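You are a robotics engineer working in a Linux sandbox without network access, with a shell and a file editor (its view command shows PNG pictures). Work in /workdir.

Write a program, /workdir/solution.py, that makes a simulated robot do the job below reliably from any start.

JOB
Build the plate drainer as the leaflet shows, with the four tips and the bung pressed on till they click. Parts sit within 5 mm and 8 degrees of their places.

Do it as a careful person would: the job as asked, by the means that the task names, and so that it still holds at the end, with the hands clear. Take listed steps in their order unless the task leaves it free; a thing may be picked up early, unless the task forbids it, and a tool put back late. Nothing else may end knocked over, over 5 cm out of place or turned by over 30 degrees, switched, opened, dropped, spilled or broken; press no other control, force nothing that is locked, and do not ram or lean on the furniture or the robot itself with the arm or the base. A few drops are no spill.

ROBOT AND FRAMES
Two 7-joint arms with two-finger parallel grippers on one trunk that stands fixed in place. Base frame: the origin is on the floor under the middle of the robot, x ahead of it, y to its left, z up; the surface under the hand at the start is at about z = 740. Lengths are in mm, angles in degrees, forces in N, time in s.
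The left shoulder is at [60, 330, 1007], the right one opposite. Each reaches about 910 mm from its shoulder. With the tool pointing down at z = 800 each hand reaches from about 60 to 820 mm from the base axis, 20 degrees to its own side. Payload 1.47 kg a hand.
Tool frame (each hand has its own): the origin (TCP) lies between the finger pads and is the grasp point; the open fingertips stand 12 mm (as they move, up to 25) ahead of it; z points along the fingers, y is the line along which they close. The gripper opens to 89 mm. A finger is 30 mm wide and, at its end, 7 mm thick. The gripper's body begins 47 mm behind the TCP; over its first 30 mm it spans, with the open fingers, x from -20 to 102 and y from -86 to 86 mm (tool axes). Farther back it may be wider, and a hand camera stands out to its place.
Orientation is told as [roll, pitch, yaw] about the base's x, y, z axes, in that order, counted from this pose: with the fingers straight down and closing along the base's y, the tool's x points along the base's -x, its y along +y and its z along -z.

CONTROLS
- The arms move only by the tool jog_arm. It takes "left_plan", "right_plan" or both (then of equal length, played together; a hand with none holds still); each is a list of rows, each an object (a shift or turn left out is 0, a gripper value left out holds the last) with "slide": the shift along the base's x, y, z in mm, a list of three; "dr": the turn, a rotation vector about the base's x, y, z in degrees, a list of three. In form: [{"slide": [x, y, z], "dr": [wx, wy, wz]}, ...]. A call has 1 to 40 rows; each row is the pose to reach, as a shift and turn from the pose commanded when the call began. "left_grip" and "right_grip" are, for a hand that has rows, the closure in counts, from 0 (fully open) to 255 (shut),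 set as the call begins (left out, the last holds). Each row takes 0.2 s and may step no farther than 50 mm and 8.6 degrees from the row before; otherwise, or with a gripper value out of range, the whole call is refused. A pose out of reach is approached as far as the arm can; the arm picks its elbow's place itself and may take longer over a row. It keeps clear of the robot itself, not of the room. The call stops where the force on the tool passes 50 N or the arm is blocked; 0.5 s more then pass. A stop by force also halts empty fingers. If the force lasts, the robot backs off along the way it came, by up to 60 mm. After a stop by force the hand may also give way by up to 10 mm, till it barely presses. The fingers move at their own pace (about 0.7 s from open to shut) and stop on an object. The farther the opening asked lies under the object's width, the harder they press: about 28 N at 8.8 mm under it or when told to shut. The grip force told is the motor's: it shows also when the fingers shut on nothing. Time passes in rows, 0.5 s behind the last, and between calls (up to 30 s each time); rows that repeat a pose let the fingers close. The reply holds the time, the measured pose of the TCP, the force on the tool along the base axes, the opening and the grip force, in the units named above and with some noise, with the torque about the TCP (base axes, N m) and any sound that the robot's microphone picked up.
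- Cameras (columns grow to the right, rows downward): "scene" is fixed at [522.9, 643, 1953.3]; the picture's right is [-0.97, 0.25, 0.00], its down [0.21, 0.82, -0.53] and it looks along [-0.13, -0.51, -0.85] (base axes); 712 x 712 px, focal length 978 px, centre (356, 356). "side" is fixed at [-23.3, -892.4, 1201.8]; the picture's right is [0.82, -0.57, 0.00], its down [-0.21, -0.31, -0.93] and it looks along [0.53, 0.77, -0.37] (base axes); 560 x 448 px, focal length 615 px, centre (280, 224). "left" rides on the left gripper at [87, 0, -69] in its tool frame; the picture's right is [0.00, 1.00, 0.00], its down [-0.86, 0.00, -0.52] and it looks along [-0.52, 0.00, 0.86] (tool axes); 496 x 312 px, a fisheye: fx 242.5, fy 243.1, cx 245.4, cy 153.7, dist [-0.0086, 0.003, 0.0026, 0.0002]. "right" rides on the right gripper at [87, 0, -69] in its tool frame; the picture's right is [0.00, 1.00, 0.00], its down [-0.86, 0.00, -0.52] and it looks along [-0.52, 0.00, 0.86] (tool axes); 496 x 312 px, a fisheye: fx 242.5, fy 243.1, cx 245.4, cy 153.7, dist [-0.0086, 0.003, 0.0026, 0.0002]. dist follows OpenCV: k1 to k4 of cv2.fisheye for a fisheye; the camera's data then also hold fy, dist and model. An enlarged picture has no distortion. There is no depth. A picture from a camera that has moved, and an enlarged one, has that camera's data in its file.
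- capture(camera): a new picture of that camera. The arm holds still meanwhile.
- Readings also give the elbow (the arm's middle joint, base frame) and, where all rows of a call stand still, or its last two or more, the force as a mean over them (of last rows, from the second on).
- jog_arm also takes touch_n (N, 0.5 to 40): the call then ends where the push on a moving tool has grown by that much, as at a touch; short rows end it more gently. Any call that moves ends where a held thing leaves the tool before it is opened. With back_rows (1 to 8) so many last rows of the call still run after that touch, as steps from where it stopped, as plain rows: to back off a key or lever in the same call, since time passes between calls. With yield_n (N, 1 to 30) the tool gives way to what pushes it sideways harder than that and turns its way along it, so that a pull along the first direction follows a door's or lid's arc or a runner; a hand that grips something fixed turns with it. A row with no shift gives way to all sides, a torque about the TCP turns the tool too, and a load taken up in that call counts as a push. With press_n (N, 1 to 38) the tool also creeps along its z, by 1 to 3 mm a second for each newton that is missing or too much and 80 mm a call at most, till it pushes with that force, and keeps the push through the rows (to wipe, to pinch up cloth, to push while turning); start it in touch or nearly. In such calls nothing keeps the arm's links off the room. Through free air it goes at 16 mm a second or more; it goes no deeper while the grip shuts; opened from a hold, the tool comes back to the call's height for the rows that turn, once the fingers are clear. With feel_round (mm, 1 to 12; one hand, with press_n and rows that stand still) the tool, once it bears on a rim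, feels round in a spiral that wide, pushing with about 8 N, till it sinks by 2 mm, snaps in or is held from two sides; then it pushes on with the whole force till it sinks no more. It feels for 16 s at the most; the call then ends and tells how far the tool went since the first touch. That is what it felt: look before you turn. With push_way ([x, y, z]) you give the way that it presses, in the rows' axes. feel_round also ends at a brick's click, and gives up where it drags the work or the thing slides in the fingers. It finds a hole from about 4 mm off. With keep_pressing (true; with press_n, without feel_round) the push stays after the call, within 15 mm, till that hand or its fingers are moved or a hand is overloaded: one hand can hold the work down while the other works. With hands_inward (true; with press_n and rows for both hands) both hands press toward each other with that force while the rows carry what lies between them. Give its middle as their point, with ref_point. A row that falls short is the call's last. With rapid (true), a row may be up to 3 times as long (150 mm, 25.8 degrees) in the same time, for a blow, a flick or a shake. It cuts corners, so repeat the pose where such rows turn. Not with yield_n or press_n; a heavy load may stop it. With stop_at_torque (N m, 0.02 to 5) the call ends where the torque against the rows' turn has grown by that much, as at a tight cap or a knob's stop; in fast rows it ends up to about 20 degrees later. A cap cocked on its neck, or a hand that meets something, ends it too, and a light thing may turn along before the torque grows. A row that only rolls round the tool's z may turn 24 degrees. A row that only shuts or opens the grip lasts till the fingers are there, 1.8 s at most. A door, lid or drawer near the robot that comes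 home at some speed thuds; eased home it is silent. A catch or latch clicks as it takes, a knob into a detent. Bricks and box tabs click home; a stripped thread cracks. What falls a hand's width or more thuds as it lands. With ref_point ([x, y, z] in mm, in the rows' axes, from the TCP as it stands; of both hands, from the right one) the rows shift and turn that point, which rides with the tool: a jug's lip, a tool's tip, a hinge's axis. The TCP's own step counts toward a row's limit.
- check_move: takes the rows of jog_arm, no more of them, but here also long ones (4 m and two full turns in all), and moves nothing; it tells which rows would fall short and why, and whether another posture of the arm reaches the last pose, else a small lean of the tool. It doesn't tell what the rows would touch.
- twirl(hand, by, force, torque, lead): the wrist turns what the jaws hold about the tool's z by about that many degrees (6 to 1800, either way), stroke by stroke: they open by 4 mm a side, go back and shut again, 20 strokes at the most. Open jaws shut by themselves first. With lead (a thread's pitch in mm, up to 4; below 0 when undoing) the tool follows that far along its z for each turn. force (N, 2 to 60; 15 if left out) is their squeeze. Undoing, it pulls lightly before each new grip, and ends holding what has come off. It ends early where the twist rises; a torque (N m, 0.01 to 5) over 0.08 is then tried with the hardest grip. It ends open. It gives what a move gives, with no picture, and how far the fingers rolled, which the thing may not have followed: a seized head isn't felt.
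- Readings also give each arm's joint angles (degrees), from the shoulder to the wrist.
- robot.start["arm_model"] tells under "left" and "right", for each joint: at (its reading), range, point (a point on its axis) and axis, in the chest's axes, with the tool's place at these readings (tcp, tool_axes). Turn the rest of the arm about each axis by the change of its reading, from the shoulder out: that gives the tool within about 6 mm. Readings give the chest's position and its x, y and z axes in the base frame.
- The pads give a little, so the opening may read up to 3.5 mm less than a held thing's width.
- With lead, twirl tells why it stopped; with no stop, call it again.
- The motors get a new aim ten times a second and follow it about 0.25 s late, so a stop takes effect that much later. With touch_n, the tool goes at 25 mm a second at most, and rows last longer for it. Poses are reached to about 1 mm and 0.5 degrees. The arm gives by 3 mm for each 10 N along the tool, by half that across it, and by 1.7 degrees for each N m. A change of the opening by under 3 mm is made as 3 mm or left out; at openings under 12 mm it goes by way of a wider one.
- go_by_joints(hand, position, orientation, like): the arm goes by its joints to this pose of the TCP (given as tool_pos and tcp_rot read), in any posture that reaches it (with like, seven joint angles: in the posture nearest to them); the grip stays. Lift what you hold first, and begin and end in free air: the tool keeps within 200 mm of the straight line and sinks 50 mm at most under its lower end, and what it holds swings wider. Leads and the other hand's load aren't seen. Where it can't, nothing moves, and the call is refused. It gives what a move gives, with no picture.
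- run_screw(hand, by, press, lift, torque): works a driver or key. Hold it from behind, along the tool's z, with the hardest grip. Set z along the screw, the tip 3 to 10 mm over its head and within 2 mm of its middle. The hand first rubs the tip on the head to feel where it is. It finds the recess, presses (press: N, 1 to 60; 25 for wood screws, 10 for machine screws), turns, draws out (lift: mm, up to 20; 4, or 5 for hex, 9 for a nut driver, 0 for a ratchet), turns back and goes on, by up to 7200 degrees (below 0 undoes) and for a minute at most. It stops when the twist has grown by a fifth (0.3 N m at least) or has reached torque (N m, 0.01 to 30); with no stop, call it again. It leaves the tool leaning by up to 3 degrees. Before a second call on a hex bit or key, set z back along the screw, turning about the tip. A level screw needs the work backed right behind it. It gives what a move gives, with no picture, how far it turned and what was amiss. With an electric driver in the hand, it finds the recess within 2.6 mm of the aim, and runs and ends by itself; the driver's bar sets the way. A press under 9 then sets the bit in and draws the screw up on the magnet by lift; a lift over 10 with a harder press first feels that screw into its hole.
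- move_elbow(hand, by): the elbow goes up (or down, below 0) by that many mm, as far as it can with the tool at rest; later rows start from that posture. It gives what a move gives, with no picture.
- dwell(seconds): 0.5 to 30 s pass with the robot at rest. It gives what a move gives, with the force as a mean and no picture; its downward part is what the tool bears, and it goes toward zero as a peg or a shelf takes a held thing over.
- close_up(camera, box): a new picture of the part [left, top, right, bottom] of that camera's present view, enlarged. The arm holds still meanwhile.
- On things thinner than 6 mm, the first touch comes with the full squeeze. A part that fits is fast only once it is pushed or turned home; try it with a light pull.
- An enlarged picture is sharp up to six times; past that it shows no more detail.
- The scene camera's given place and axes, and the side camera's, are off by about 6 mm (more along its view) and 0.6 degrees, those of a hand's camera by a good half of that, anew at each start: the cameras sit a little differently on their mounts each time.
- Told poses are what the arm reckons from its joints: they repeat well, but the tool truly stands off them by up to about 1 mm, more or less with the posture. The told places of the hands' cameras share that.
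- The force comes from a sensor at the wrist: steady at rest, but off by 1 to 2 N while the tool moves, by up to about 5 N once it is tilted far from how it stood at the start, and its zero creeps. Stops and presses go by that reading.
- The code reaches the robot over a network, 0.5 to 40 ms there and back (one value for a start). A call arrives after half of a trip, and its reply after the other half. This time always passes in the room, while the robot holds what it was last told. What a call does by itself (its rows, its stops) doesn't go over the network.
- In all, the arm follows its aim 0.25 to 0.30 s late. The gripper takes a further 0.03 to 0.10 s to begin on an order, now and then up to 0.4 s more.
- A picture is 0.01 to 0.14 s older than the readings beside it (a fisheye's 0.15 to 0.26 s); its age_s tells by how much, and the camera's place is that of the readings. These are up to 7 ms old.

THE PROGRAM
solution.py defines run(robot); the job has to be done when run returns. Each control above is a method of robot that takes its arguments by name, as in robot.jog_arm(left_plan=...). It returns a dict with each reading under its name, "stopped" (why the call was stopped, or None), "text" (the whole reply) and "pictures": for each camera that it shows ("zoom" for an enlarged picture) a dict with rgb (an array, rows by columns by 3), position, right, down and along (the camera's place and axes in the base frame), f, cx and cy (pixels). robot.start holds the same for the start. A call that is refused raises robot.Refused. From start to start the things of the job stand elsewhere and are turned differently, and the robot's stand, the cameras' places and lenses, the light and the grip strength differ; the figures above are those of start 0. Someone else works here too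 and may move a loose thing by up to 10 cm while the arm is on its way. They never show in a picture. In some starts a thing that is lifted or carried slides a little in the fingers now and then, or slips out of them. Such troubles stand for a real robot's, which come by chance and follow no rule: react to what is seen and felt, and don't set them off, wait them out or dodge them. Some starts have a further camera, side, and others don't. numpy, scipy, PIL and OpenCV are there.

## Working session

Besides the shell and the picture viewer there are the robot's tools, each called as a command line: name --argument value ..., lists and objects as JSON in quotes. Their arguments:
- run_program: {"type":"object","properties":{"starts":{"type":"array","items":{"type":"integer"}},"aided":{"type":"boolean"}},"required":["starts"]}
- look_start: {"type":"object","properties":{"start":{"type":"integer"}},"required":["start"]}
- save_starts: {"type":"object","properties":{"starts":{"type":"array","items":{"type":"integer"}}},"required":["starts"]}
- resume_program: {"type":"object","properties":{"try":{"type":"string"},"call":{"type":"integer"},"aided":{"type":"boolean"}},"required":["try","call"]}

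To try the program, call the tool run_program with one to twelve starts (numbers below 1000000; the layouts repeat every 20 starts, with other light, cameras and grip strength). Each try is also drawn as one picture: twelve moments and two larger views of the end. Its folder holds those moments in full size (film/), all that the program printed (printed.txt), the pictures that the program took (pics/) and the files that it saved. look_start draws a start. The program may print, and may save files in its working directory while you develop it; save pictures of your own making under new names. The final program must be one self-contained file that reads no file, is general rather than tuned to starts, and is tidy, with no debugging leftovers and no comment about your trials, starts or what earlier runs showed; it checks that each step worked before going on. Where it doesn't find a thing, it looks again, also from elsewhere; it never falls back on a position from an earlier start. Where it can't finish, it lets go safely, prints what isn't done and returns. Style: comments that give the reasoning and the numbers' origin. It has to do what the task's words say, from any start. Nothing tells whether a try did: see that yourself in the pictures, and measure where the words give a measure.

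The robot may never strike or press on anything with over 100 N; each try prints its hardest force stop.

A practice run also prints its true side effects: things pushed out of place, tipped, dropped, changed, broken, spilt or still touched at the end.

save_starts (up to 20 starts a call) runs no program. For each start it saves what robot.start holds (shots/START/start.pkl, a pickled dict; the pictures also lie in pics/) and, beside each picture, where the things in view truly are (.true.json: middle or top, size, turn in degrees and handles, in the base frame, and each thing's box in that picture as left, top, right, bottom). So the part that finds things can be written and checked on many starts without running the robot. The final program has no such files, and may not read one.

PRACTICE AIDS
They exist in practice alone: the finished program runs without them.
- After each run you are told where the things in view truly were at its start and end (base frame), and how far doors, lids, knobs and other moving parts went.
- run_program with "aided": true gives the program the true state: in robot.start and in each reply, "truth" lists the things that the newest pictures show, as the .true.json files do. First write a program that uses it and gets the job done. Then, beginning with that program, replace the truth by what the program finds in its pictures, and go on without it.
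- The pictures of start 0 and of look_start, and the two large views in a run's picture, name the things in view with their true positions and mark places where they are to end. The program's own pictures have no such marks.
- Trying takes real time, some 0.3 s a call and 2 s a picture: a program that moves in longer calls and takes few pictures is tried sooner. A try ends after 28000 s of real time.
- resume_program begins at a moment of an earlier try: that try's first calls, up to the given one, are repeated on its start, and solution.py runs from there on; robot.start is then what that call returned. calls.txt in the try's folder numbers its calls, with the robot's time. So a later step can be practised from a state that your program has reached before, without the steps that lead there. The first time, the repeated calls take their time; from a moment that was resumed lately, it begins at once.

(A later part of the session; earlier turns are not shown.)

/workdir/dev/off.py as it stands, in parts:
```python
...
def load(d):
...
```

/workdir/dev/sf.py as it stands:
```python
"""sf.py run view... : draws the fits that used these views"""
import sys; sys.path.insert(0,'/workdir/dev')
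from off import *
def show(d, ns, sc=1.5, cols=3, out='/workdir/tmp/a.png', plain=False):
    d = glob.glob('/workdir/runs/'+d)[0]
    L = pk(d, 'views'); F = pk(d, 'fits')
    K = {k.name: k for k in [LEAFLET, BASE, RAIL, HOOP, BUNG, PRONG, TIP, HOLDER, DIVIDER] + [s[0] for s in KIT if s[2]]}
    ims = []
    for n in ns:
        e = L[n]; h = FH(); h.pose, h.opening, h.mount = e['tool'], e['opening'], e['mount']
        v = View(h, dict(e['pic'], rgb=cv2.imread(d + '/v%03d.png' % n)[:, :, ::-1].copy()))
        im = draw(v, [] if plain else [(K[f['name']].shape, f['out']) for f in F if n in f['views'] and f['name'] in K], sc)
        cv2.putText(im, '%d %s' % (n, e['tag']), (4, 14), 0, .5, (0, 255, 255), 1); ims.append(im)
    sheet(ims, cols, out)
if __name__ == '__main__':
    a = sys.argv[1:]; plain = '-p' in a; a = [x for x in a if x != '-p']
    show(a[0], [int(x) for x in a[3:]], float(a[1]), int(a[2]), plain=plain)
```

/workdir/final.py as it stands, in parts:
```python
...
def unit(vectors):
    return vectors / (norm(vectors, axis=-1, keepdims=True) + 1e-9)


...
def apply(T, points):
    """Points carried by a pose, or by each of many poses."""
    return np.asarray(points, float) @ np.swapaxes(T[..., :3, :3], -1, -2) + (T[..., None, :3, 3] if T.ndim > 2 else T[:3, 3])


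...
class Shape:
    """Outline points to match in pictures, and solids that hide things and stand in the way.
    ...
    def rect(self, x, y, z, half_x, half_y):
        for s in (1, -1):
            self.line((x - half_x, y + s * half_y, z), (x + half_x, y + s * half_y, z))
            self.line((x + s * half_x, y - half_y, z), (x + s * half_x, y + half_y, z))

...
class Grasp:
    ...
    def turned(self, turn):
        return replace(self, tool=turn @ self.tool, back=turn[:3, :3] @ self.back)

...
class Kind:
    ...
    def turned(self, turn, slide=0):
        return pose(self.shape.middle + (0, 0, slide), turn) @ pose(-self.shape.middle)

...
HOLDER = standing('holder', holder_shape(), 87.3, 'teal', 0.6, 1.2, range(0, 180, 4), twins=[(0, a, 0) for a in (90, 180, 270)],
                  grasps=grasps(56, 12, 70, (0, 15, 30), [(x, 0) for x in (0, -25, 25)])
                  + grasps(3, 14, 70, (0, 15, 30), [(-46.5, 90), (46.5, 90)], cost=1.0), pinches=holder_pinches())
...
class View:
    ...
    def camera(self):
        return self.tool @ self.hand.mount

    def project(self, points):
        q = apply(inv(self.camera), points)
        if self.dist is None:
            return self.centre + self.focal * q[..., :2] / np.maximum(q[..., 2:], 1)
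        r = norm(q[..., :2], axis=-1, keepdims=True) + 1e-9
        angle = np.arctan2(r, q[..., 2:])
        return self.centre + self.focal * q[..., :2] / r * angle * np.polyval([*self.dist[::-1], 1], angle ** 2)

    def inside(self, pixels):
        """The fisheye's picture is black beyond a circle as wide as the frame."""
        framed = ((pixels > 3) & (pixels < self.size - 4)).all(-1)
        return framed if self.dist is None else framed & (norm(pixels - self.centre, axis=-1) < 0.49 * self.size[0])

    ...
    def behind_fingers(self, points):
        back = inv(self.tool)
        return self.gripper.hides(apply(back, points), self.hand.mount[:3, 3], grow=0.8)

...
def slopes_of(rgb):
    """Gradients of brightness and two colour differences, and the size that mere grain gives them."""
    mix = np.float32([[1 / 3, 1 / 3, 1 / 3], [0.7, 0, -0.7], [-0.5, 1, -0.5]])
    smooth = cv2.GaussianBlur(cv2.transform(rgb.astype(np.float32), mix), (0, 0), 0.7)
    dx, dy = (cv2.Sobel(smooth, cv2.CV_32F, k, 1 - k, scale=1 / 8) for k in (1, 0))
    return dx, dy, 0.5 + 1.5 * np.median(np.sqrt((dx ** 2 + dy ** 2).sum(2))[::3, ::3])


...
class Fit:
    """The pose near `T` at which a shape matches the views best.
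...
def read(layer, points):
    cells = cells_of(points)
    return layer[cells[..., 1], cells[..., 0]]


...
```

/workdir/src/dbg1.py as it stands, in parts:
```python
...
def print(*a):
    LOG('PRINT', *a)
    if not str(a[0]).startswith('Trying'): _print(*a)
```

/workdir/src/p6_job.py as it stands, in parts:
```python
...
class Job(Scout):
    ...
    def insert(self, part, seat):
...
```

```bash
cd /workdir; cat dev/off.py; cat src/dbg1.py | head -150; cat src/e_drop3.py
```

```text
"""Offline harness: loads the program's sources and the saved views of a run."""
import pickle, glob, time, json, sys, os
def build(*names):
    return ''.join(open('/workdir/src/%s.py' % n).read() for n in names)
exec(compile(build('p1_geom', 'p1b_kit', 'p2_view', 'p2b_search', 'p2c_hunt', 'p3_hand', 'p4_scene', 'p5_plan', 'p6_job'), 'lib', 'exec'))
np.set_printoptions(suppress=True, precision=2, linewidth=170)
class FH: pass
def pk(d, name):
    if os.path.exists(d + '/%s.pkl' % name): return pickle.load(open(d + '/%s.pkl' % name, 'rb'))
    out = []
    with open(d + '/%s.pks' % name, 'rb') as f:
        while f.peek(1): out.append(pickle.load(f))
    return out
def load(d):
    L = pk(d, 'views'); H = {}; V = []
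    for n, e in enumerate(L):
        h = H.get(e['hand'])
        if h is None:
            h = H[e['hand']] = FH(); h.name = e['hand']; h.mount = e['mount']; h.grey = np.array([128., 128, 128]); h.told = e['mount']
        h.pose, h.opening = e['tool'], e['opening']
        v = View(h, dict(e['pic'], rgb=cv2.imread(d + '/v%03d.png' % n)[:, :, ::-1].copy())); v.tag = e['tag']; v.n = n; v.e = e; V.append(v)
    return H, V
def truth(st):
    T = {}
    for f in glob.glob('/workdir/shots/%d/pics/*.true.json' % (st % 20)):
        for t in json.load(open(f))['things']: T[t['name'], tuple(t['centre'])] = t
    return list(T.values())
def draw(v, items, sc=1.5):
    im = cv2.resize(v.rgb[:, :, ::-1], None, fx=sc, fy=sc, interpolation=cv2.INTER_CUBIC)
    for k, (s, T) in enumerate(items):
        for q in Outline(v, s, T, T, []).pixels:
            cv2.circle(im, tuple((((q + .5) * sc - .5) * 16).astype(int)), 12, [(0, 0, 255), (0, 255, 0), (255, 0, 255), (0, 255, 255)][k % 4], -1, cv2.LINE_AA, 4)
    return im
def sheet(ims, cols, name='/workdir/tmp/a.png'):
    h = max(i.shape[0] for i in ims); w = max(i.shape[1] for i in ims)
    M = np.zeros((-(-len(ims) // cols) * h, cols * w, 3), np.uint8)
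    for k, i in enumerate(ims): M[k // cols * h:k // cols * h + i.shape[0], k % cols * w:k % cols * w + i.shape[1]] = i
    cv2.imwrite(name, M)
RUNS = sorted(glob.glob('/workdir/runs/00[78]_start*'), key=lambda d: int(d.split('start')[1]))

KINDS = {k.name: k for k in [LEAFLET, BASE, RAIL, HOOP, BUNG, PRONG, TIP, HOLDER, DIVIDER] + [s[0] for s in KIT if s[2]]}
class Rb:
    class Refused(Exception): pass
def job_at(d, n):
    """A Job as it stood at snapshot n of a run."""
    S = pk(d, 'snaps')[n]; r = Rb(); r.start = pickle.load(open('/workdir/shots/0/start.pkl', 'rb')); j = Job(r); sc = j.scene
    for k in ('clutter', 'safe'): setattr(sc, k, np.unpackbits(S[k])[:GRID[..., 0].size].reshape(GRID.shape[:2]))
    for e in S['things']:
        t = Thing(KINDS[e['kind']], e['pose']); t.lost, t.fallen = e['lost'], e['fallen']; sc.things.append(t)
    j.base = sc.things[0]; sc.steps = leaflet_steps(j.base); seats = list(itertools.chain(*sc.steps))
    for e, t in zip(S['things'], sc.things):
        pass
    for kind in (RAIL, HOOP, BUNG, PRONG, TIP, HOLDER, DIVIDER):
        for e, t in zip(S['things'], sc.things):
            if e['seat'] is not None and t.kind is kind: min([s for s in seats if s.kind is kind and all(s.hosts)], key=lambda s: norm(apply(s.pose, kind.shape.middle) - t.middle)).part = t
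    return j, S
import traceback
_fit = Fit.__init__
QUIET = [0]
def fit_init(self, shape, T, views, play, axes=None, others=()):
    _fit(self, shape, T, views, play, axes, others)
    if not QUIET[0]:
        name = next((k.name for k in ALLK if k.shape is shape), 'other')
        LOG('     fit', name, [getattr(v, 'n', -1) for v in views], 'sup %.2f n %d' % (self.support, self.seen), np.round(self.change, 1).tolist())
        FITS.append(dict(name=name, T=T, views=[getattr(v, 'n', -1) for v in views], play=play, axes=self.axes, out=self.pose, support=self.support,
                         others=[(next((k.name for k in ALLK if k.shape is s), None), w) for s, w in others]))
        DUMP('fits', FITS[-1])
FITS = []
Fit.__init__ = fit_init
ALLK = [LEAFLET, BASE, RAIL, HOOP, BUNG, PRONG, TIP, HOLDER, DIVIDER] + [s[0] for s in KIT if s[2]]
_search = search
def search(look, views, count, others, *a, **k):
    QUIET[0] += 1; r = _search(look, views, count, others, *a, **k); QUIET[0] -= 1
    LOG('  search', look.colour, look.height, [('%.2f/%.2f' % (m, f.support), np.round(twist(f.pose)).astype(int).tolist()) for m, f in r])
    return r
def _wrap(name, C=None):
    C = C or Job; f = getattr(C, name)
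    def g(self, *a, **k):
        kind = next((x.kind.name for x in a if hasattr(x, 'kind')), '') or next((x.part.kind.name for x in a if isinstance(x, Plan)), '')
        TAG[0] = name + ' ' + kind
        LOG('==', name, kind, 't=%.0f' % self.hands[0].state['t'])
        t0 = time.process_time()
        if name in ('locate', 'plan', 'inspect'): snap(name)
        try: r = f(self, *a, **k)
        except Trouble as t: LOG('!! TROUBLE in', name, t); raise
        if isinstance(r, Plan): LOG('   plan', r.hand.name, 'cost %.1f' % r.cost, 'lean %.0f' % tilt_of(r.grasp.tool @ DOWN), 'at', np.round(r.part.pose[:3, 3]).tolist(), 'w', r.grasp.width, 'world lean %.0f' % tilt_of(r.part.pose @ r.grasp.tool @ DOWN), 'SHOVE %s' % np.round(r.stroke) if r.stroke is not None else 'HANDOVER' if r.taker else 'SETDOWN' if r.via is not None else '', '%.1fs' % (time.process_time() - t0))
        return r
    setattr(C, name, g)
for _n in ('calibrate', 'survey', 'pick', 'insert', 'find_again', 'locate', 'hand_over', 'set_down', 'inspect', 'shove'): _wrap(_n)
_wrap('plan', Planner)
JOB, SNAPS = [], []
_init = Job.__init__
def init(self, robot): _init(self, robot); JOB.append(self)
Job.__init__ = init
def snap(name):
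    j = JOB[0]; sc = j.scene; seats = list(itertools.chain(*sc.steps))
    SNAPS.append(dict(what=name, view=len(VIEWS), grey={h.name: h.grey for h in j.hands}, hands=[h.pose for h in j.hands], clutter=np.packbits(sc.clutter), safe=np.packbits(sc.safe),
        things=[dict(kind=t.kind.name, pose=t.pose, lost=t.lost, fallen=t.fallen, stand=t.parent is not None, seat=next((k for k, s in enumerate(seats) if s.part is t), None)) for t in sc.things]))
    DUMP('snaps', SNAPS[-1]); LOG('   snap', len(SNAPS) - 1)
_guesses = Volume.guesses
def guesses(self, count):
    r = _guesses(self, count); LOG('   guesses', [('%.2f' % s, np.round(apply(T, self.kind.shape.middle)).astype(int).tolist()) for s, T in r]); return r
Volume.guesses = guesses
_ff = fit_fallen
def fit_fallen(kind, T, views, others, shift, twins=()):
    QUIET[0] += 1; r = _ff(kind, T, views, others, shift, twins); QUIET[0] -= 1
    LOG('     fallen', kind.name, [v.n for v in views], 'sup %.2f n %d' % (r.support, r.seen), np.round(apply(r.pose, kind.shape.middle), 1).tolist(), 'tilt %.0f' % tilt_of(r.pose))
    FITS.append(dict(name=kind.name, views=[v.n for v in views], out=r.pose, support=r.support)); DUMP('fits', FITS[-1])
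    return r
_note = Job.note
def note(self, part, T):
    _note(self, part, T); LOG('   FOUND', part.kind.name, np.round(part.middle).tolist(), 'tilt %.0f' % tilt_of(T), 'seated' if part.parent else 'fallen' if part.fallen else 'standing')
Job.note = note
_soh = shift_over_hole
def shift_over_hole(*a):
    r = _soh(*a); LOG('   LEG', r); return r
_lower = Job.lower
def lower(self, hand, T, depth, *a):
    r = _lower(self, hand, T, depth, *a); LOG('   LOWER touched', bool(r[0]), 'left %.1f of %.1f' % (r[1], depth)); return r
Job.lower = lower
_run = run
def run(robot):
    try: _run(robot)
    except Exception: LOG(traceback.format_exc()); print(traceback.format_exc()[-700:])
_print = print
def print(*a):
    LOG('PRINT', *a)
    if not str(a[0]).startswith('Trying'): _print(*a)
# deliberate drops for development: each part of these kinds once, 1.3 to 5.5 s after lift-off; seats that cannot be filled are skipped
import random as _r
DROP = dict(p=0.5, kinds=('rail', 'hoop', 'tip'), rng=None, done=set())
_carry = Job.carry
def carry(self, part, goal):
    hand = part.parent
    rng = DROP['rng'] = DROP['rng'] or _r.Random(int(self.base.pose[0, 3] * 1000) + 7)
    if id(part) in DROP['done'] or part.kind.name not in DROP['kinds']: return _carry(self, part, goal)
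    DROP['done'].add(id(part))
    if rng.random() > DROP['p']: return _carry(self, part, goal)
    rows = low_way(self.scene, hand, part, goal); k = rng.randrange(5, min(len(rows), 27) + 1)
    hand.follow(rows[:k - 1]); hand.play((rows[k - 1:] + [goal] * 3)[:3], opening=part.grasp.width + 9)
    hand.play([raised(hand.aim, 25)] * 2)
    hand.move(raised(hand.aim, 30)); hand.grip(0); LOG('   DROPPED at row %d of %d' % (k, len(rows)), np.round(part.middle).tolist())
    raise Trouble('test drop')
Job.carry = carry
_fill = Job.fill_seats
def fill_seats(self):
    for _ in range(8):
        try: return _fill(self)
        except (Trouble, Hopeless) as e:
            seat = self.scene.open_seats()[0]; print('SKIP', seat.kind.name, e)
            if self.held(): raise
            for t in self.scene.things:
                if t.lost and t.kind is seat.kind: self.scene.things.remove(t); break
            else:
                for t in self.scene.things:
                    if t.fallen and t.kind is seat.kind: t.kind = replace(t.kind); t.fallen = False; break
            for row in self.scene.steps:
                row[:] = [s for s in row if s is not seat and seat not in s.bearers]
Job.fill_seats = fill_seats
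```

```bash
cd /workdir; grep -l "FOUND holder" runs/*/log.txt | while read f; do echo $f $(grep "FOUND holder" $f | cut -c16- | tr '\n' ';'); done; sed -n 1,75p src/p2_view.py
```

```text
runs/023_start1/log.txt [438.0, -154.0, 790.0] tilt 127 fallen;
runs/023_start11/log.txt [612.0, -352.0, 799.0] tilt 23 fallen;
runs/025_start12/log.txt [672.0, -309.0, 784.0] tilt 0 standing;
runs/025_start13/log.txt [711.0, -227.0, 784.0] tilt 0 standing;
runs/032_start66/log.txt [702.0, -371.0, 784.0] tilt 0 standing;
runs/033_start75/log.txt [481.0, -265.0, 769.0] tilt 89 fallen; [483.0, -269.0, 769.0] tilt 89 fallen; [485.0, -275.0, 769.0] tilt 89 fallen; [487.0, -279.0, 769.0] tilt 89 fallen; [490.0, -283.0, 769.0] tilt 89 fallen; [491.0, -289.0, 769.0] tilt 89 fallen; [492.0, -294.0, 768.0] tilt 90 fallen; [492.0, -294.0, 769.0] tilt 91 fallen;


# ---------------------------------------------------------------- pictures

class View:
    """One picture of a hand camera, with the hand as it stood."""

    def __init__(self, hand, picture):
        self.hand, self.tool, self.gripper = hand, hand.pose, gripper_shape(hand.opening)
        self.rgb, self.dist = picture['rgb'], picture.get('dist')
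        self.focal = np.array([picture['f'], picture.get('fy', picture['f'])])
        self.centre = np.array([picture['cx'], picture['cy']]) - 0.5  # told with pixel middles at 0.5
        self.size = np.array(self.rgb.shape[1::-1])
        self.slopes = None

    @property
    def camera(self):
        return self.tool @ self.hand.mount

    def project(self, points):
        q = apply(inv(self.camera), points)
        if self.dist is None:
            return self.centre + self.focal * q[..., :2] / np.maximum(q[..., 2:], 1)
        r = norm(q[..., :2], axis=-1, keepdims=True) + 1e-9
        angle = np.arctan2(r, q[..., 2:])
        return self.centre + self.focal * q[..., :2] / r * angle * np.polyval([*self.dist[::-1], 1], angle ** 2)

    def inside(self, pixels):
        """The fisheye's picture is black beyond a circle as wide as the frame."""
        framed = ((pixels > 3) & (pixels < self.size - 4)).all(-1)
        return framed if self.dist is None else framed & (norm(pixels - self.centre, axis=-1) < 0.49 * self.size[0])

    def all_pixels(self):
        return np.dstack(np.meshgrid(*map(np.arange, self.size)))

    def rays(self):
        """The direction of each pixel of a wide picture; the fisheye's angle grows almost evenly."""
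        offset = (self.all_pixels() - self.centre) / self.focal
        angle = norm(offset, axis=2, keepdims=True)
        return np.dstack([unit(offset) * np.sin(angle), np.cos(angle)]) @ self.camera[:3, :3].T

    def clear_of(self, bodies):
        """The pixels that show neither the hand nor the hull of any of these sets of points."""
        clear = self.inside(self.all_pixels()).astype(np.uint8)
        for points in [apply(self.tool, self.gripper.skin(which=k)) for k in range(9)] + bodies:
            cv2.fillConvexPoly(clear, cv2.convexHull(self.project(points).astype(np.int32)), 0)
        return cv2.erode(clear, None)

    def behind_fingers(self, points):
        back = inv(self.tool)
        return self.gripper.hides(apply(back, points), self.hand.mount[:3, 3], grow=0.8)

    def profiles(self, pixels, normals, offsets):
        """Along each normal: how steep the picture is, and how much that looks like this edge (up to 1)."""
        if self.slopes is None:
            self.slopes = slopes_of(self.rgb)
        dx, dy, noise = self.slopes
        tangents = normals[:, ::-1] * (-1, 1)
        gx = gy = 0
        for beside in (-1.5, 0, 1.5):
            at = ((pixels + beside * tangents)[:, None] + offsets[:, None] * normals[:, None]).astype(np.float32)
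            gx, gy = gx + cv2.remap(dx, at, None, cv2.INTER_LINEAR) / 3, gy + cv2.remap(dy, at, None, cv2.INTER_LINEAR) / 3
        nx, ny = normals[:, 0, None, None], normals[:, 1, None, None]
        across, along = ((gx * nx + gy * ny) ** 2).sum(2), ((gy * nx - gx * ny) ** 2).sum(2)
        return np.sqrt(across), np.maximum(across - 2 * along, 0) / (across + along + noise ** 2)


def slopes_of(rgb):
    """Gradients of brightness and two colour differences, and the size that mere grain gives them."""
    mix = np.float32([[1 / 3, 1 / 3, 1 / 3], [0.7, 0, -0.7], [-0.5, 1, -0.5]])
    smooth = cv2.GaussianBlur(cv2.transform(rgb.astype(np.float32), mix), (0, 0), 0.7)
    dx, dy = (cv2.Sobel(smooth, cv2.CV_32F, k, 1 - k, scale=1 / 8) for k in (1, 0))
    return dx, dy, 0.5 + 1.5 * np.median(np.sqrt((dx ** 2 + dy ** 2).sum(2))[::3, ::3])
```

```bash
cd /workdir; cat > tmp/m1.py <<'E'
import sys; sys.path.insert(0, "/workdir"); from dev.off import *
d='runs/033_start75'
H,V=load(d); F=pk(d,'fits')
for name,h in H.items(): h.mount=[v for v in V if v.hand is h][-1].e['mount']
rim=Shape(); rim.rect(0,0,87.3,45.2,25.2); rim.solids=HOLDER.shape.solids
def faces(T,v):
    c=apply(T,np.array([0,0,87.3])); return unit(v.camera[:3,3]-c)@T[:3,2]
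def texture(T,v):
    g=np.array([(x,y,87.3) for x in np.arange(-46,46.1,.5) for y in np.arange(-26,26.1,.5)])
    P=apply(T,g); px=v.project(P); ok=v.inside(px)&~v.behind_fingers(P)
    if ok.sum()<100: return None
    dx,dy,noise=slopes_of(v.rgb); s=np.sqrt((dx**2+dy**2).sum(2))
    q=px[ok].astype(int); s=s[q[:,1],q[:,0]]; l=v.rgb[q[:,1],q[:,0]].mean()
    return 'noise %.1f light %.0f p50 %.2f p90 %.2f p97 %.2f'%(noise,l,*np.percentile(s,[50,90,97]))
seen=set()
for f in F:
    if f['name']=='holder' and len(f['views'])==3 and 'T' not in f:
        last=f; key=tuple(f['views'])
        if key in seen: continue
        seen.add(key); vs=[V[k] for k in key]
        print(key)
        for a in (0,90,180,270):
            T=f['out']@HOLDER.turned((0,a,0))
            fit=Fit(HOLDER.shape,T,vs,(1.5,1.5,1.5,1.5,1.5,1.5)); T=fit.pose
            print('  ',a,'sup %.2f n %d'%(fit.support,fit.seen))
            for v in vs:
                c=faces(T,v)
                if c>0.05:
                    r=Fit(rim,T,[v],np.full(6,.2))
                    print('        v',v.n,'cos %.2f rim %.2f n %d'%(c,r.support,r.seen),texture(T,v))
        if len(seen)>3: break
E
python3 tmp/m1.py
```

```text
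(131, 132, 133)
   0 sup 0.82 n 639
        v 131 cos 0.22 rim 0.73 n 72 noise 1.9 light 129 p50 3.86 p90 11.44 p97 19.92
        v 132 cos 0.05 rim 0.91 n 72 noise 1.9 light 139 p50 10.76 p90 32.61 p97 36.93
   90 sup 0.46 n 570
        v 131 cos 0.28 rim 0.19 n 72 noise 1.9 light 50 p50 0.94 p90 2.07 p97 6.25
   180 sup 0.79 n 566
        v 133 cos 0.44 rim 0.61 n 72 noise 2.0 light 36 p50 1.28 p90 4.27 p97 7.69
   270 sup 0.45 n 570
        v 132 cos 0.41 rim 0.08 n 72 noise 1.9 light 116 p50 1.02 p90 2.14 p97 4.96
(140, 141, 142)
   0 sup 0.72 n 638
        v 142 cos 0.25 rim 0.77 n 72 noise 1.9 light 125 p50 3.11 p90 11.34 p97 19.31
   90 sup 0.38 n 571
        v 142 cos 0.27 rim 0.28 n 72 noise 1.9 light 47 p50 0.97 p90 3.05 p97 7.15
   180 sup 0.71 n 567
        v 140 cos 0.43 rim 0.66 n 72 noise 2.0 light 33 p50 1.24 p90 4.00 p97 7.55
   270 sup 0.37 n 571
        v 141 cos 0.43 rim 0.09 n 72 noise 1.9 light 125 p50 1.02 p90 2.28 p97 5.43
(149, 150, 151)
   0 sup 0.86 n 639
        v 150 cos 0.06 rim 0.88 n 72 noise 1.9 light 147 p50 9.11 p90 30.75 p97 34.89
        v 151 cos 0.21 rim 0.73 n 72 noise 1.9 light 138 p50 3.36 p90 10.03 p97 18.48
   90 sup 0.46 n 570
        v 151 cos 0.29 rim 0.13 n 72 noise 1.9 light 48 p50 0.92 p90 1.91 p97 5.50
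   180 sup 0.87 n 567
        v 149 cos 0.43 rim 0.62 n 72 noise 2.0 light 32 p50 1.21 p90 3.93 p97 6.97
   270 sup 0.46 n 570
        v 150 cos 0.42 rim 0.09 n 72 noise 1.9 light 120 p50 1.00 p90 2.15 p97 5.23
(158, 159, 160)
   0 sup 0.83 n 640
        v 159 cos 0.08 rim 0.79 n 72 noise 1.9 light 139 p50 6.29 p90 14.60 p97 22.08
        v 160 cos 0.19 rim 0.76 n 72 noise 1.9 light 146 p50 3.63 p90 12.56 p97 23.66
   90 sup 0.41 n 571
        v 160 cos 0.31 rim 0.12 n 72 noise 1.9 light 49 p50 0.92 p90 1.84 p97 5.55
   180 sup 0.84 n 568
        v 158 cos 0.45 rim 0.64 n 72 noise 2.0 light 35 p50 1.23 p90 4.12 p97 7.64
   270 sup 0.42 n 571
        v 159 cos 0.40 rim 0.12 n 72 noise 1.9 light 107 p50 0.97 p90 2.13 p97 5.02
```

```bash
cd /workdir; cat > tmp/m2.py <<'E'
exec(open('tmp/m1.py').read().split('seen=set()')[0])
for f in F:
    if f['name']=='holder' and len(f['views'])==1 and V[f['views'][0]].tag.startswith('pick') and f['support']>0.5:
        v=V[f['views'][0]]; T=f['out']; r=Fit(rim,T,[v],np.full(6,.2))
        print('v',v.n,'sup %.2f'%f['support'],'cos %.2f rim %.2f n %d'%(faces(T,v),r.support,r.seen),texture(T,v))
E
python3 tmp/m2.py; grep -n "def viewpoint" -A22 src/p5_plan.py; grep -n "def side_view" -A22 src/p5_plan.py; sed -n 1,140p src/p5_plan.py
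```

```text
v 124 sup 0.88 cos 0.87 rim 0.89 n 72 noise 2.1 light 46 p50 1.53 p90 8.41 p97 16.08
v 125 sup 0.85 cos 0.81 rim 0.82 n 72 noise 2.1 light 45 p50 1.49 p90 8.11 p97 15.08
v 126 sup 0.79 cos 0.65 rim 0.62 n 72 noise 2.3 light 28 p50 1.64 p90 7.35 p97 14.04
v 126 sup 0.80 cos 0.65 rim 0.65 n 72 noise 2.3 light 28 p50 1.65 p90 7.56 p97 13.95
v 126 sup 0.79 cos 0.66 rim 0.65 n 72 noise 2.3 light 28 p50 1.65 p90 7.61 p97 14.19
v 134 sup 0.67 cos 0.61 rim 0.36 n 72 noise 1.9 light 136 p50 1.36 p90 2.86 p97 4.25
v 135 sup 0.66 cos 0.76 rim 0.11 n 69 noise 2.1 light 122 p50 1.17 p90 2.16 p97 2.80
v 143 sup 0.75 cos 0.60 rim 0.36 n 72 noise 2.0 light 118 p50 1.24 p90 2.37 p97 2.98
v 144 sup 0.70 cos 0.77 rim 0.09 n 69 noise 2.2 light 121 p50 1.16 p90 2.07 p97 2.59
v 152 sup 0.98 cos -0.16 rim 0.00 n 0 noise 1.4 light 151 p50 0.53 p90 3.84 p97 15.88
v 153 sup 0.96 cos -0.22 rim 0.00 n 0 noise 1.4 light 122 p50 0.56 p90 1.01 p97 8.86
v 161 sup 0.97 cos -0.15 rim 0.00 n 0 noise 1.3 light 140 p50 0.53 p90 10.39 p97 25.99
v 162 sup 0.98 cos -0.21 rim 0.00 n 0 noise 1.3 light 133 p50 0.54 p90 1.09 p97 20.97
v 170 sup 0.74 cos 0.60 rim 0.27 n 72 noise 2.0 light 132 p50 1.19 p90 2.26 p97 3.09
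v 171 sup 0.69 cos 0.77 rim 0.10 n 69 noise 2.2 light 126 p50 1.08 p90 1.91 p97 2.48
v 179 sup 0.75 cos 0.56 rim 0.46 n 72 noise 2.0 light 134 p50 1.22 p90 2.48 p97 3.25
v 180 sup 0.69 cos 0.71 rim 0.04 n 68 noise 2.1 light 132 p50 1.12 p90 2.04 p97 2.61
v 188 sup 0.89 cos 0.55 rim 0.85 n 72 noise 2.0 light 30 p50 1.16 p90 4.13 p97 6.76
v 189 sup 0.85 cos 0.70 rim 0.82 n 69 noise 2.4 light 26 p50 1.11 p90 3.91 p97 6.68
v 197 sup 0.96 cos -0.17 rim 0.00 n 0 noise 1.8 light 133 p50 0.83 p90 2.50 p97 19.12
v 198 sup 0.97 cos -0.20 rim 0.00 n 0 noise 1.9 light 140 p50 0.88 p90 1.58 p97 14.92
286:    def viewpoint(self, hand, target, azimuth):
287-        """The (cost, tool pose) for a look at the target from above and from that side."""
288-        tools = np.array([cruising(tool_pose((0, 0, 0), heading, lean), [(-16, 0, 26)])
289-                          for heading in range(0, 360, 20) for lean in (0, 15, 30)])
290-        tools, radii = np.tile(tools, (4, 1, 1)), np.repeat([150, 110, 70, 20], len(tools))
291-        eyes = target[:2] + radii[:, None] * flat(0, 0, 0, azimuth)[:2, 0]
292-        tools[:, :2, 3] = eyes - (tools @ hand.mount)[:, :2, 3]
293-        cameras = tools @ hand.mount
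294-        aside = angle_between(unit(target - cameras[:, :3, 3]), cameras[:, :3, 2])
295-        costs = hand.effort(tools) / 2 + (aside / 18) ** 2 + (150 - radii) / 25
296-        return next(((costs[k], tools[k]) for k in np.argsort(costs)
297-                     if costs[k] < 15 and self.scene.crowding(tools[k], 89) < 2.5), (15, None))
271:    def side_view(self, hand, part):
272-        """The tool pose from which a free hand sees most squarely what the other one holds, or None."""
273-        holder = part.parent
274-        tools = np.array([tool_pose((0, 0, 0), heading, lean) for heading in range(0, 360, 15) for lean in (-28, -14, 0)] * 2)
275-        cameras, distances = tools @ hand.mount, np.repeat([310, 380], len(tools) // 2)
276-        tools[:, :3, 3] = part.middle - distances[:, None] * cameras[:, :3, 2] - cameras[:, :3, 3]
277-        tools[:, 2, 3] = np.maximum(tools[:, 2, 3], CRUISE + 28)
278-        toward_own_side = (tools[:, 1, 3] - holder.pose[1, 3]) * hand.side
279-        costs = hand.effort(tools) / 2 - 12 * abs(cameras[:, :3, 2] @ holder.pose[:3, 1]) + distances / 40 - toward_own_side / 40
280-        for T in tools[np.argsort(costs)[:np.isfinite(costs).sum()]]:
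281-            points = apply(inv(holder.pose) @ T, hand_bulk(89))
282-            if self.scene.crowding(T, 89) < 2.5 and hand_shape(round(holder.opening)).distance(points[::5]) > 25:
283-                return T
284-        return None
285-
286-    def viewpoint(self, hand, target, azimuth):
287-        """The (cost, tool pose) for a look at the target from above and from that side."""
288-        tools = np.array([cruising(tool_pose((0, 0, 0), heading, lean), [(-16, 0, 26)])
289-                          for heading in range(0, 360, 20) for lean in (0, 15, 30)])
290-        tools, radii = np.tile(tools, (4, 1, 1)), np.repeat([150, 110, 70, 20], len(tools))
291-        eyes = target[:2] + radii[:, None] * flat(0, 0, 0, azimuth)[:2, 0]
292-        tools[:, :2, 3] = eyes - (tools @ hand.mount)[:, :2, 3]
293-        cameras = tools @ hand.mount


# ---------------------------------------------------------------- choosing hand and grasp

@dataclass
class Plan:
    """Who picks which part, and how. With `via`, the part is first brought to that pose: to be handed
    over to `taker` with the grasp `second`, or else to be set down. With `stroke`, it is only shoved there."""
    cost: float
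    hand: Hand = None
    part: Thing = None
    grasp: Grasp = None
    via: np.ndarray = None
    taker: Hand = None
    second: Grasp = None
    stroke: np.ndarray = None


def cheaper(*plans):
    return min(plans, key=lambda plan: plan.cost)


def cheapest_first(costs):
    """The indices of the finite costs in a table."""
    return zip(*np.unravel_index(np.argsort(costs, axis=None)[:np.isfinite(costs).sum()], costs.shape))


def cruising(T, points):
    """The pose straight above or below `T` at which these points in it clear everything."""
    return raised(T, CRUISE - apply(T, points)[:, 2].min())


# Where the hands may meet, their fingertips' middle: the y axis runs from the right hand to the left.
MEETINGS = np.array([flat(x, y, 950, yaw) @ pose(turn=(0, spin, 0)) for x in (340, 410, 480) for y in (-100, 0, 100)
                     for yaw in (-25, 0, 25) for spin in range(0, 360, 30)])


class Planner:
    def __init__(self, scene, hands):
        self.scene, self.hands = scene, hands
        self.failed = []  # (hand, tool pose) at which something did not work

    def effort(self, hand, tools):
        """At these poses and on the way down to them."""
        above = tools.copy()
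        above[..., 2, 3] = np.maximum(tools[..., 2, 3], CRUISE + 28)
        cost = np.maximum(hand.effort(tools), hand.effort(above))
        for T in [T for by, T in self.failed if by is hand]:
            cost = cost + 12 * ((norm(tools[..., :3, 3] - T[:3, 3], axis=-1) < 15) & (abs(tools - T)[..., :3, :3].max((-1, -2)) < 0.4))
        return cost

    def crowding(self, part, where, grasp):
        """On the hand's way in and once it has shut. The last 2 mm are left out: the fingertips may end on what bears the part."""
        cost, upright = 0, min(abs(where[2, 2]), where[2, :3] @ grasp.back) > 0.99
        for by in (0,) if upright else (0, 15, 35, 70):
            cost = max(cost, self.scene.crowding(raised(where @ grasp.backed(by), 2), grasp.opening, part))
            if cost == np.inf or gap_to(part.kind.shape, apply(grasp.backed(by), hand_bulk(grasp.opening))) < 1.5:
                return np.inf
        if part.fallen and self.scene.crowding(raised(where @ grasp.tool, 2), grasp.width, part) == np.inf:
            return np.inf
        return cost

    def best_turn(self, hand, part, where, grasp):
        """The (cost, turn) that suits the hand best, of the turns that leave a part at `where` the same."""
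        turns, best = part.kind.symmetries, (np.inf, None)
        efforts = self.effort(hand, where @ turns @ grasp.tool)
        for k in np.argsort(efforts):
            if efforts[k] < best[0]:
                cost = efforts[k] + self.crowding(part, where, grasp.turned(turns[k]))
                best = (cost, turns[k]) if cost < best[0] else best
        return best

    def plan(self, seat):
        """Straight to the seat if that can be done, else by way of the other hand, else by way of a better place."""
        parts = self.scene.loose(seat.kind)
        parts = [part for part in parts if part.fallen][:1] or parts

        @functools.cache
        def at_seat(hand, grasp):
            return grasp.cost + self.best_turn(hand, parts[0], seat.pose, grasp)[0]

        best = self.direct(parts, at_seat)
        if best.cost > 20:
            best = cheaper(best, self.by_other_hand(parts[0], at_seat))
        if best.hand is None:
            best = self.by_better_place(parts[0])
        misses = sum(norm(T[:3, 3] - parts[0].middle) < 60 for _, T in self.failed)
        if parts[0].parent is None and (best.hand is None or misses % 4 == 3):
            best = self.by_shoving(parts[0]) or best
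        if best.hand is None:
            raise Trouble(f'no hand can get at the {seat.kind.name}')
        return best

    def direct(self, parts, at_seat):
        best = Plan(np.inf)
        for grasp, hand, part in itertools.product(parts[0].kind.grasps, self.hands, parts):
            # A parked hand has to change places first. A part at the end of a row comes out more freely.
            cost = 0.4 * (abs(hand.pose[1, 3]) > 480) + sum(norm(other.middle - part.middle) < 50 for other in parts)
            if cost + grasp.cost < best.cost and cost + at_seat(hand, grasp) < best.cost:
                more, turn = self.best_turn(hand, part, part.pose, grasp)
                if turn is not None:
                    best = cheaper(best, Plan(cost + at_seat(hand, grasp) + more, hand, part, grasp.turned(turn)))
        return best

    def pinches(self, part, hands):
        """Yields the ways to pick a part up as it lies, about in the order of their cost.

        They are drawn at random: the hand leans, the fingertips `bite` past the pinched point, which lies
        `aside` of the fingers' middle, and the fingers open by more or less `slack`.
        """
        random, count, up = np.random.default_rng(len(self.failed)), 40000, part.pose[2, :3]
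        points, axes, widths, extras = map(np.array, zip(*part.kind.pinches))
        odds = np.exp(-(axes @ up / 0.3) ** 2 - extras / 8) * (abs(axes @ up) < 0.65)
        k = random.choice(len(odds), count, p=odds / odds.sum())
        axes, widths, slope = axes[k] * random.choice([-1, 1], (count, 1)), widths[k], axes[k] @ up
        lean, bite, aside, slack = (random.choice(values, count) for values in (
            np.arange(-30, 55, 7.5), (2, 3, 4, 5, 6, 8, 12), (-12, -6, 0, 6, 12), (5, 8, 11)))
        backs = unit(np.cross(axes, np.cross(up, axes)))
        tools = frame(points[k], axes, Rotation.from_rotvec(lean[:, None] * axes, degrees=True).apply(-backs))
        tools[:, :3, 3] += aside[:, None] * tools[:, :3, 0] + (bite - fingertip(widths))[:, None] * tools[:, :3, 2]
        own = extras[k] + (slope / 0.2) ** 2 + (lean / 20) ** 2 + abs(aside) / 8 + 8 / bite + (11 - slack) / 2.5
        costs = np.array([self.effort(hand, part.pose @ tools) for hand in hands]) + own
        terrain = self.scene.terrain(part, clutter=0)
        for opening in np.unique(widths + slack):  # the map of heights quickly sorts out those that collide
            rest = np.flatnonzero((widths + slack == opening) & np.isfinite(costs).any(0))
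            for bulk in (gripper_shape(opening).boxes.reshape(-1, 3), hand_bulk(opening)[::5]):
                hit = lift_needed(terrain, apply(part.pose @ tools[rest], bulk)) > 1.5
                costs[:, rest[hit]], rest = np.inf, rest[~hit]
        # Of pinches that are much alike, the cheapest that fits stands for all.
        families = np.rint(np.c_[tools[:, :3, 1], points[k] / 4, (lean + 1) / 15, aside / 13, bite > 4.5])
        tries = collections.Counter()
        for side, n in cheapest_first(costs):
            family = side, *families[n]
            tries[family] += 1
            for back in (backs[n], -tools[n, :3, 2]) if tries[family] < 4 else ():
                grasp = Grasp(tools[n], widths[n], widths[n] + slack[n], own[n], back)
                if (crowding := self.crowding(part, part.pose, grasp)) < np.inf:
                    tries[family] = np.inf
                    yield costs[side, n], Plan(costs[side, n] + crowding, hands[side], part, grasp)
                    break
```

```bash
cd /workdir; sed -n 1060,1140p runs/033_start75/log.txt | cut -c1-200 | grep -v "fallen holder\|locate holder"; python3 dev/sf.py 033_start75 1.0 3 185 186 187 188 189 190 191 192 193;  sed -n 313,420p src/p6_job.py
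```

```text
   r t1088.7 n14 [412.3, -311.1, 909.0] hd140 ln0 miss [-0.1, -0.1, 0.0, -0.1, -0.2, -0.3] F [0.1, 0.6, 0.1] op 88.8 J[-23, -20, 26, 145, 11, 53, -146] P[313, 0, 52, 137]  
   FOUND holder [492.0, -294.0, 768.0] tilt 90 fallen
== plan holder t=1089
   snap 31
   plan right cost 18.8 lean 75 at [478.0, -252.0, 768.0] w 3 world lean 15 HANDOVER 31.7s
== pick holder t=1089
   r t1123.4 n21 [458.8, -362.8, 911.5] hd-25 ln12 miss [0.2, 0.0, -0.0, 0.5, 0.1, 0.3] F [0.3, 0.6, -0.1] op 14.5 J[-56, -1, 49, 126, 5, 66, 14] P[405, 4, 65, -15]  
   r t1125.4 n7 [472.1, -377.5, 912.3] hd-71 ln15 miss [0.1, -0.2, -0.1, 0.0, 0.2, 0.0] F [-0.1, 0.6, 0.1] op 14.5 J[-58, -1, 45, 126, 14, 63, 50] P[403, 14, 62, -51]  
   look v188 right pick holder
     fit holder [188] sup 0.89 n 247 [0.0, 0.4, -0.0, 0.2, -0.1, 0.2]
   r t1128.9 n4 [471.8, -377.1, 845.1] hd-71 ln15 miss [-0.3, -0.1, -0.1, -0.1, -0.1, 0.2] F [-0.1, 0.7, -0.1] op 14.5 J[-60, 8, 48, 131, 8, 51, 54] P[382, 16, 51, -48] {'touch_n': 6} 
   look v189 right pick holder
     fit holder [189] sup 0.85 n 227 [-0.2, 0.3, 0.0, 0.1, 0.3, -0.2]
   r t1130.6 n3 [471.4, -376.9, 824.4] hd-71 ln15 miss [-0.2, 0.3, 0.5, -0.0, -0.1, -0.1] F [-0.2, 0.6, 0.2] op 14.5 J[-59, 11, 47, 132, 5, 47, 55] P[378, 16, 48, -47] {'touch_n': 6} 
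   r t1132.8 n13 [469.3, -369.3, 794.4] hd-71 ln15 miss [-0.2, -0.3, -21.4, -0.1, -0.0, -0.1] F [-0.4, 1.1, 1.0] op 14.5 J[-56, 16, 45, 134, 2, 42, 58] P[370, 18, 43, -46] {'touch_n': 3} ['stopped in 
   r t1134.3 n5 [472.1, -377.5, 824.5] hd-71 ln15 miss [0.5, -0.2, 0.2, -0.0, -0.1, -0.1] F [-0.1, 0.6, -0.1] op 14.5 J[-58, 11, 46, 132, 5, 47, 55] P[379, 16, 48, -47]  
!! TROUBLE in pick the fingers met something on their way to the holder
PRINT Trying again: the fingers met something on their way to the holder.
   snap 32
   r t1135.8 n4 [471.9, -377.2, 912.6] hd-71 ln14 miss [-0.2, 0.0, -0.3, 0.2, 0.3, -0.1] F [-0.2, 0.6, -0.2] op 14.5 J[-59, -1, 46, 126, 15, 62, 50] P[401, 13, 62, -51]  
   r t1137.9 n8 [430.1, -325.9, 909.2] hd-120 ln0 miss [0.2, 0.5, -0.2, 0.3, 0.1, -0.0] F [0.1, 0.4, 0.2] op 88.4 J[-59, -27, 56, 141, 27, 57, 98] P[328, 0, 51, -120]  
   r t1140.9 n12 [534.2, -343.7, 908.9] hd-40 ln0 miss [0.6, -0.1, 0.1, -0.3, -0.2, 0.3] F [-0.1, 0.6, 0.4] op 88.4 J[-59, 9, 60, 120, -10, 55, 46] P[426, 0, 54, -38]  
   r t1143.9 n12 [531.6, -241.4, 908.6] hd40 ln0 miss [0.0, -0.4, 0.4, -0.2, -0.0, 0.1] F [0.0, 0.4, 0.2] op 88.4 J[-60, 19, 75, 119, -23, 57, -12] P[429, 0, 53, 29]  
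   r t1146.9 n12 [428.1, -262.7, 909.6] hd120 ln0 miss [0.1, -0.1, -0.6, 0.1, -0.1, -0.1] F [0.0, 0.7, 0.2] op 88.4 J[-93, 43, 111, 138, -43, 67, -74] P[333, 0, 52, 109]  
   guesses [('0.66', [492, -293, 769]), ('0.54', [495, -290, 796]), ('0.53', [495, -293, 781])]
   r t1153.2 n4 [411.8, -311.3, 909.0] hd140 ln0 miss [-0.0, -0.5, 0.0, 0.1, 0.3, 0.2] F [0.1, 0.7, 0.3] op 88.4 J[-100, 52, 113, 141, -48, 73, -97] P[315, 0, 52, 136]  
   r t1156.5 n14 [531.4, -241.3, 909.5] hd40 ln0 miss [0.1, -0.1, -0.5, -0.1, 0.1, 0.0] F [0.2, 0.4, 0.3] op 88.4 J[-60, 20, 76, 119, -23, 57, -12] P[429, 0, 53, 29]  
   r t1160.3 n16 [518.0, -353.5, 908.8] hd-80 ln0 miss [0.2, -0.6, 0.2, 0.2, -0.1, 0.1] F [0.1, 0.6, 0.2] op 88.4 J[-59, 3, 56, 125, -3, 53, 79] P[409, 0, 52, -77]  
   FOUND holder [492.0, -294.0, 769.0] tilt 91 fallen
== plan holder t=1160
   snap 33
   plan right cost 13.2 lean 76 at [506.0, -335.0, 769.0] w 3 world lean 15 HANDOVER 18.5s
== pick holder t=1160
   r t1182.8 n5 [512.5, -209.9, 912.4] hd-71 ln15 miss [-0.3, -0.2, -0.2, -0.0, 0.2, -0.1] F [0.3, 0.6, 0.5] op 13.9 J[-43, 9, 67, 121, -28, 59, 110] P[420, 18, 55, -102]  
   look v197 right pick holder
     fit holder [197] sup 0.96 n 95 [-0.6, -0.7, 1.5, 0.2, -0.1, -0.1]
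   r t1186.3 n4 [511.8, -208.8, 844.0] hd-71 ln15 miss [-0.1, 0.8, 0.2, -0.1, 0.0, -0.1] F [0.3, 0.6, 0.5] op 13.9 J[-35, 19, 58, 124, -40, 53, 120] P[403, 21, 45, -106] {'touch_n': 6} 
   look v198 right pick holder
     fit holder [198] sup 0.97 n 98 [0.2, 0.3, -1.2, -0.5, -0.2, -0.4]
   r t1187.9 n3 [512.6, -210.6, 825.0] hd-71 ln15 miss [0.0, 0.2, 0.4, -0.0, 0.2, -0.4] F [0.4, 0.4, 0.5] op 13.9 J[-34, 22, 57, 125, -44, 51, 123] P[398, 22, 41, -107] {'touch_n': 6} 
   r t1191.5 n15 [518.8, -224.4, 768.8] hd-71 ln15 miss [0.3, -0.9, -2.5, -0.0, -0.0, -0.1] F [0.1, 0.2, 1.1] op 13.9 J[-29, 30, 48, 125, -54, 47, 128] P[396, 26, 33, -110] {'touch_n': 3} ['stopped in
   r t1192.5 n2 [518.7, -224.4, 768.8] hd-71 ln15 miss [-0.0, 0.1, 0.2, 0.0, -0.0, -0.0] F [0.2, 0.4, 0.8] op 13.9 J[-29, 30, 48, 125, -54, 47, 128] P[396, 26, 33, -110]  
   r t1193.6 n2 [518.7, -224.3, 768.8] hd-71 ln15 miss [-0.1, 0.0, 0.1, 0.0, -0.0, -0.0] F [0.1, 0.6, 0.5] op 0.0 J[-29, 30, 48, 125, -54, 47, 128] P[396, 26, 33, -110]  
   r t1194.8 n2 [518.7, -224.4, 768.8] hd-71 ln15 miss [0.0, 0.0, 0.1, 0.0, -0.0, -0.0] F [0.1, 0.6, 0.5] op 13.9 J[-29, 30, 48, 125, -54, 47, 128] P[396, 26, 33, -110]  
   r t1196.7 n7 [512.4, -210.9, 825.0] hd-71 ln15 miss [0.2, 0.5, 0.4, -0.0, -0.0, -0.1] F [0.1, 0.5, 0.5] op 13.9 J[-32, 21, 55, 125, -43, 50, 122] P[397, 22, 41, -107]  
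!! TROUBLE in pick the fingers did not shut on the holder
PRINT Stopped: the fingers did not shut on the holder. Not put in: 1 x holder, 2 x divider
   r t1198.1 n4 [512.9, -209.9, 912.0] hd-71 ln15 miss [-0.6, -0.6, 0.1, 0.0, -0.0, -0.1] F [0.2, 0.6, 0.3] op 13.9 J[-42, 8, 64, 122, -26, 57, 109] P[419, 18, 54, -102]  
   r t1200.8 n10 [329.6, -499.8, 1030.4] hd-30 ln0 miss [-0.4, 0.0, -0.4, 0.2, 0.1, 0.2] F [0.0, 0.5, 0.2] op 13.9 J[-39, -31, 5, 135, 3, 76, -5] P[362, 0, 75, 2]  
    def fit_held(self, part, views, play, shift=0):
        """The play counts in the tool's axes, from between the pads; `shift` goes along them."""
        tool = part.parent.pose
        T = flat(*shift * tool[:2, 0], 0) @ part.pose
        return Fit(part.kind.shape, T, views, play, tool @ pose((0, 0, 17)), self.around(part))

    def check_grasp(self, part):
        """A long part that was moved after the last look may be gripped all the same, and would sweep things away
        with its overhang. A rail's holes repeat, so ask not whether it fits here but whether it fits better elsewhere."""
        views = [part.parent.look()]
        fits = {x: self.fit_held(part, views, (4, 0.5, 1, 0.8, 0.8, 0.3), x) for x in range(-90, 91, 15)}
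        best = max(fits.values(), key=lambda fit: fit.support)
        # A shift by one hole costs a tenth of the support. Shifts under 20 mm are measured over the seat.
        if best.support > fits[0].support + 0.05 and norm((best.pose - part.pose)[:3, 3]) > 20:
            self.let_go(part, 0)
            raise Trouble(f'the {part.kind.name} had been moved')

    def confirm(self, part, fit, least):
        self.check_hold(part)
        if fit.support < least:
            raise Trouble(f'the {part.kind.name} is not in the fingers as it was')
        part.put(fit.pose, part.parent)

    def pick(self, plan):
        hand, part, grasp = plan.hand, plan.part, plan.grasp
        self.take_turn(hand)
        self.planner.failed.append((hand, part.pose @ grasp.tool))
        tips = apply(grasp.tool, (0, 0, fingertip(grasp.opening)))
        clear = ((part.kind.shape.edges[:, :3] - tips) @ grasp.back).max() + 10  # the fingers are off the part from here

        def tool(back):
            return part.pose @ grasp.backed(back)

        start = max(self.above(hand, tool(clear)), tool(clear), key=lambda T: T[2, 3])
        stops = [start, tool(0)] + ([] if plan.via is None else [plan.via @ grasp.tool])
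        if hand.strained or not hand.can_follow(hand.rows(stops, 45)):
            self.refresh(hand)
            if not hand.can_follow(hand.rows(stops, 45)):
                raise Trouble(f'the {hand.name} arm cannot take the {part.kind.name} in that way')
        self.fly(hand, start, opening=grasp.opening)
        self.sight(hand, part)
        gently = {'touch_n': 6} if part.fallen else {}  # it may lie where the hand only just fits
        if hand.pose[2, 3] > tool(clear)[2, 3] + 44:
            hand.travel(raised(tool(clear), 20), step=30, **gently)
            self.sight(hand, part)
        hand.travel(tool(clear), step=12, **gently)
        unloaded = hand.force[2]
        deeper = 1.5 * part.fallen  # what lies flat is pinched with the fingertips on the table
        touched = hand.move(tool(3), tool(-deeper), step=5, touch_n=3 if part.fallen else 4)
        try:
            if touched and hand.missed(tool(0)) > 4:
                raise Trouble(f'the fingers met something on their way to the {part.kind.name}')
            if touched:  # the fingertips swing forward as they shut
                hand.play([hand.aim @ pose((0, 0, min(fingertip(grasp.opening) - fingertip(grasp.width), 0) - 0.2))] * 2)
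            self.grab(hand, part, grasp)
            if part.fallen:
                self.lift_out(part, unloaded)
        except Trouble:
            hand.move(tool(clear), step=10)
            part.lost = part.parent is None
            raise
        self.planner.failed.pop()
        if part.kind in (RAIL, HOLDER) and not part.fallen:
            self.check_grasp(part)

    def lift_out(self, part, unloaded):
        """Lift a part a little. None weighs 1 N: if the hand then bears more, something else has come along."""
        hand, start = part.parent, part.parent.aim
        hand.move(raised(start, 12), step=4)
        self.check_hold(part)
        if unloaded - hand.force[2] > 1.8:
            hand.move(start, step=4)
            self.let_go(part, 0)
            raise Trouble(f'the {part.kind.name} is caught')

    def shove(self, plan):
        hand, part = plan.hand, plan.part
        start = part.pose @ plan.grasp.tool
        self.take_turn(hand)
        self.planner.failed.append((hand, start))
        self.fly(hand, self.above(hand, start), opening=0)
        self.sight(hand, part)
        part.shoved_from.append(part.middle)
        part.lost = True
        if not hand.move(raised(start, 10), step=12, touch_n=4) and not hand.move(start, step=3, touch_n=3):
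            hand.move(pose(plan.stroke) @ hand.aim, step=5, touch_n=4)  # the base would slide at 5 N
            part.put(plan.via, None)
        hand.travel(raised(hand.aim, 15), step=4)
        self.rise(hand)

    def carry(self, part, goal):
        hand = part.parent
        rows = low_way(self.scene, hand, part, goal)
        if not hand.can_follow(rows):
            self.fly(hand, self.above(hand, goal))
            rows = hand.rows([goal], 18)
        hand.travel(goal, rows=rows)
        self.check_hold(part)

    def hand_over(self, plan):
        giver, taker, part = plan.hand, plan.taker, plan.part
        self.carry(part, plan.via @ plan.grasp.tool)

        def tool(back):
            return part.pose @ plan.second.tool @ pose((0, 0, -back))

        clear = -apply(inv(plan.second.tool), part.kind.shape.edges[:, :3])[:, 2].min() + 35
        self.fly(taker, tool(130), opening=plan.second.opening)
```

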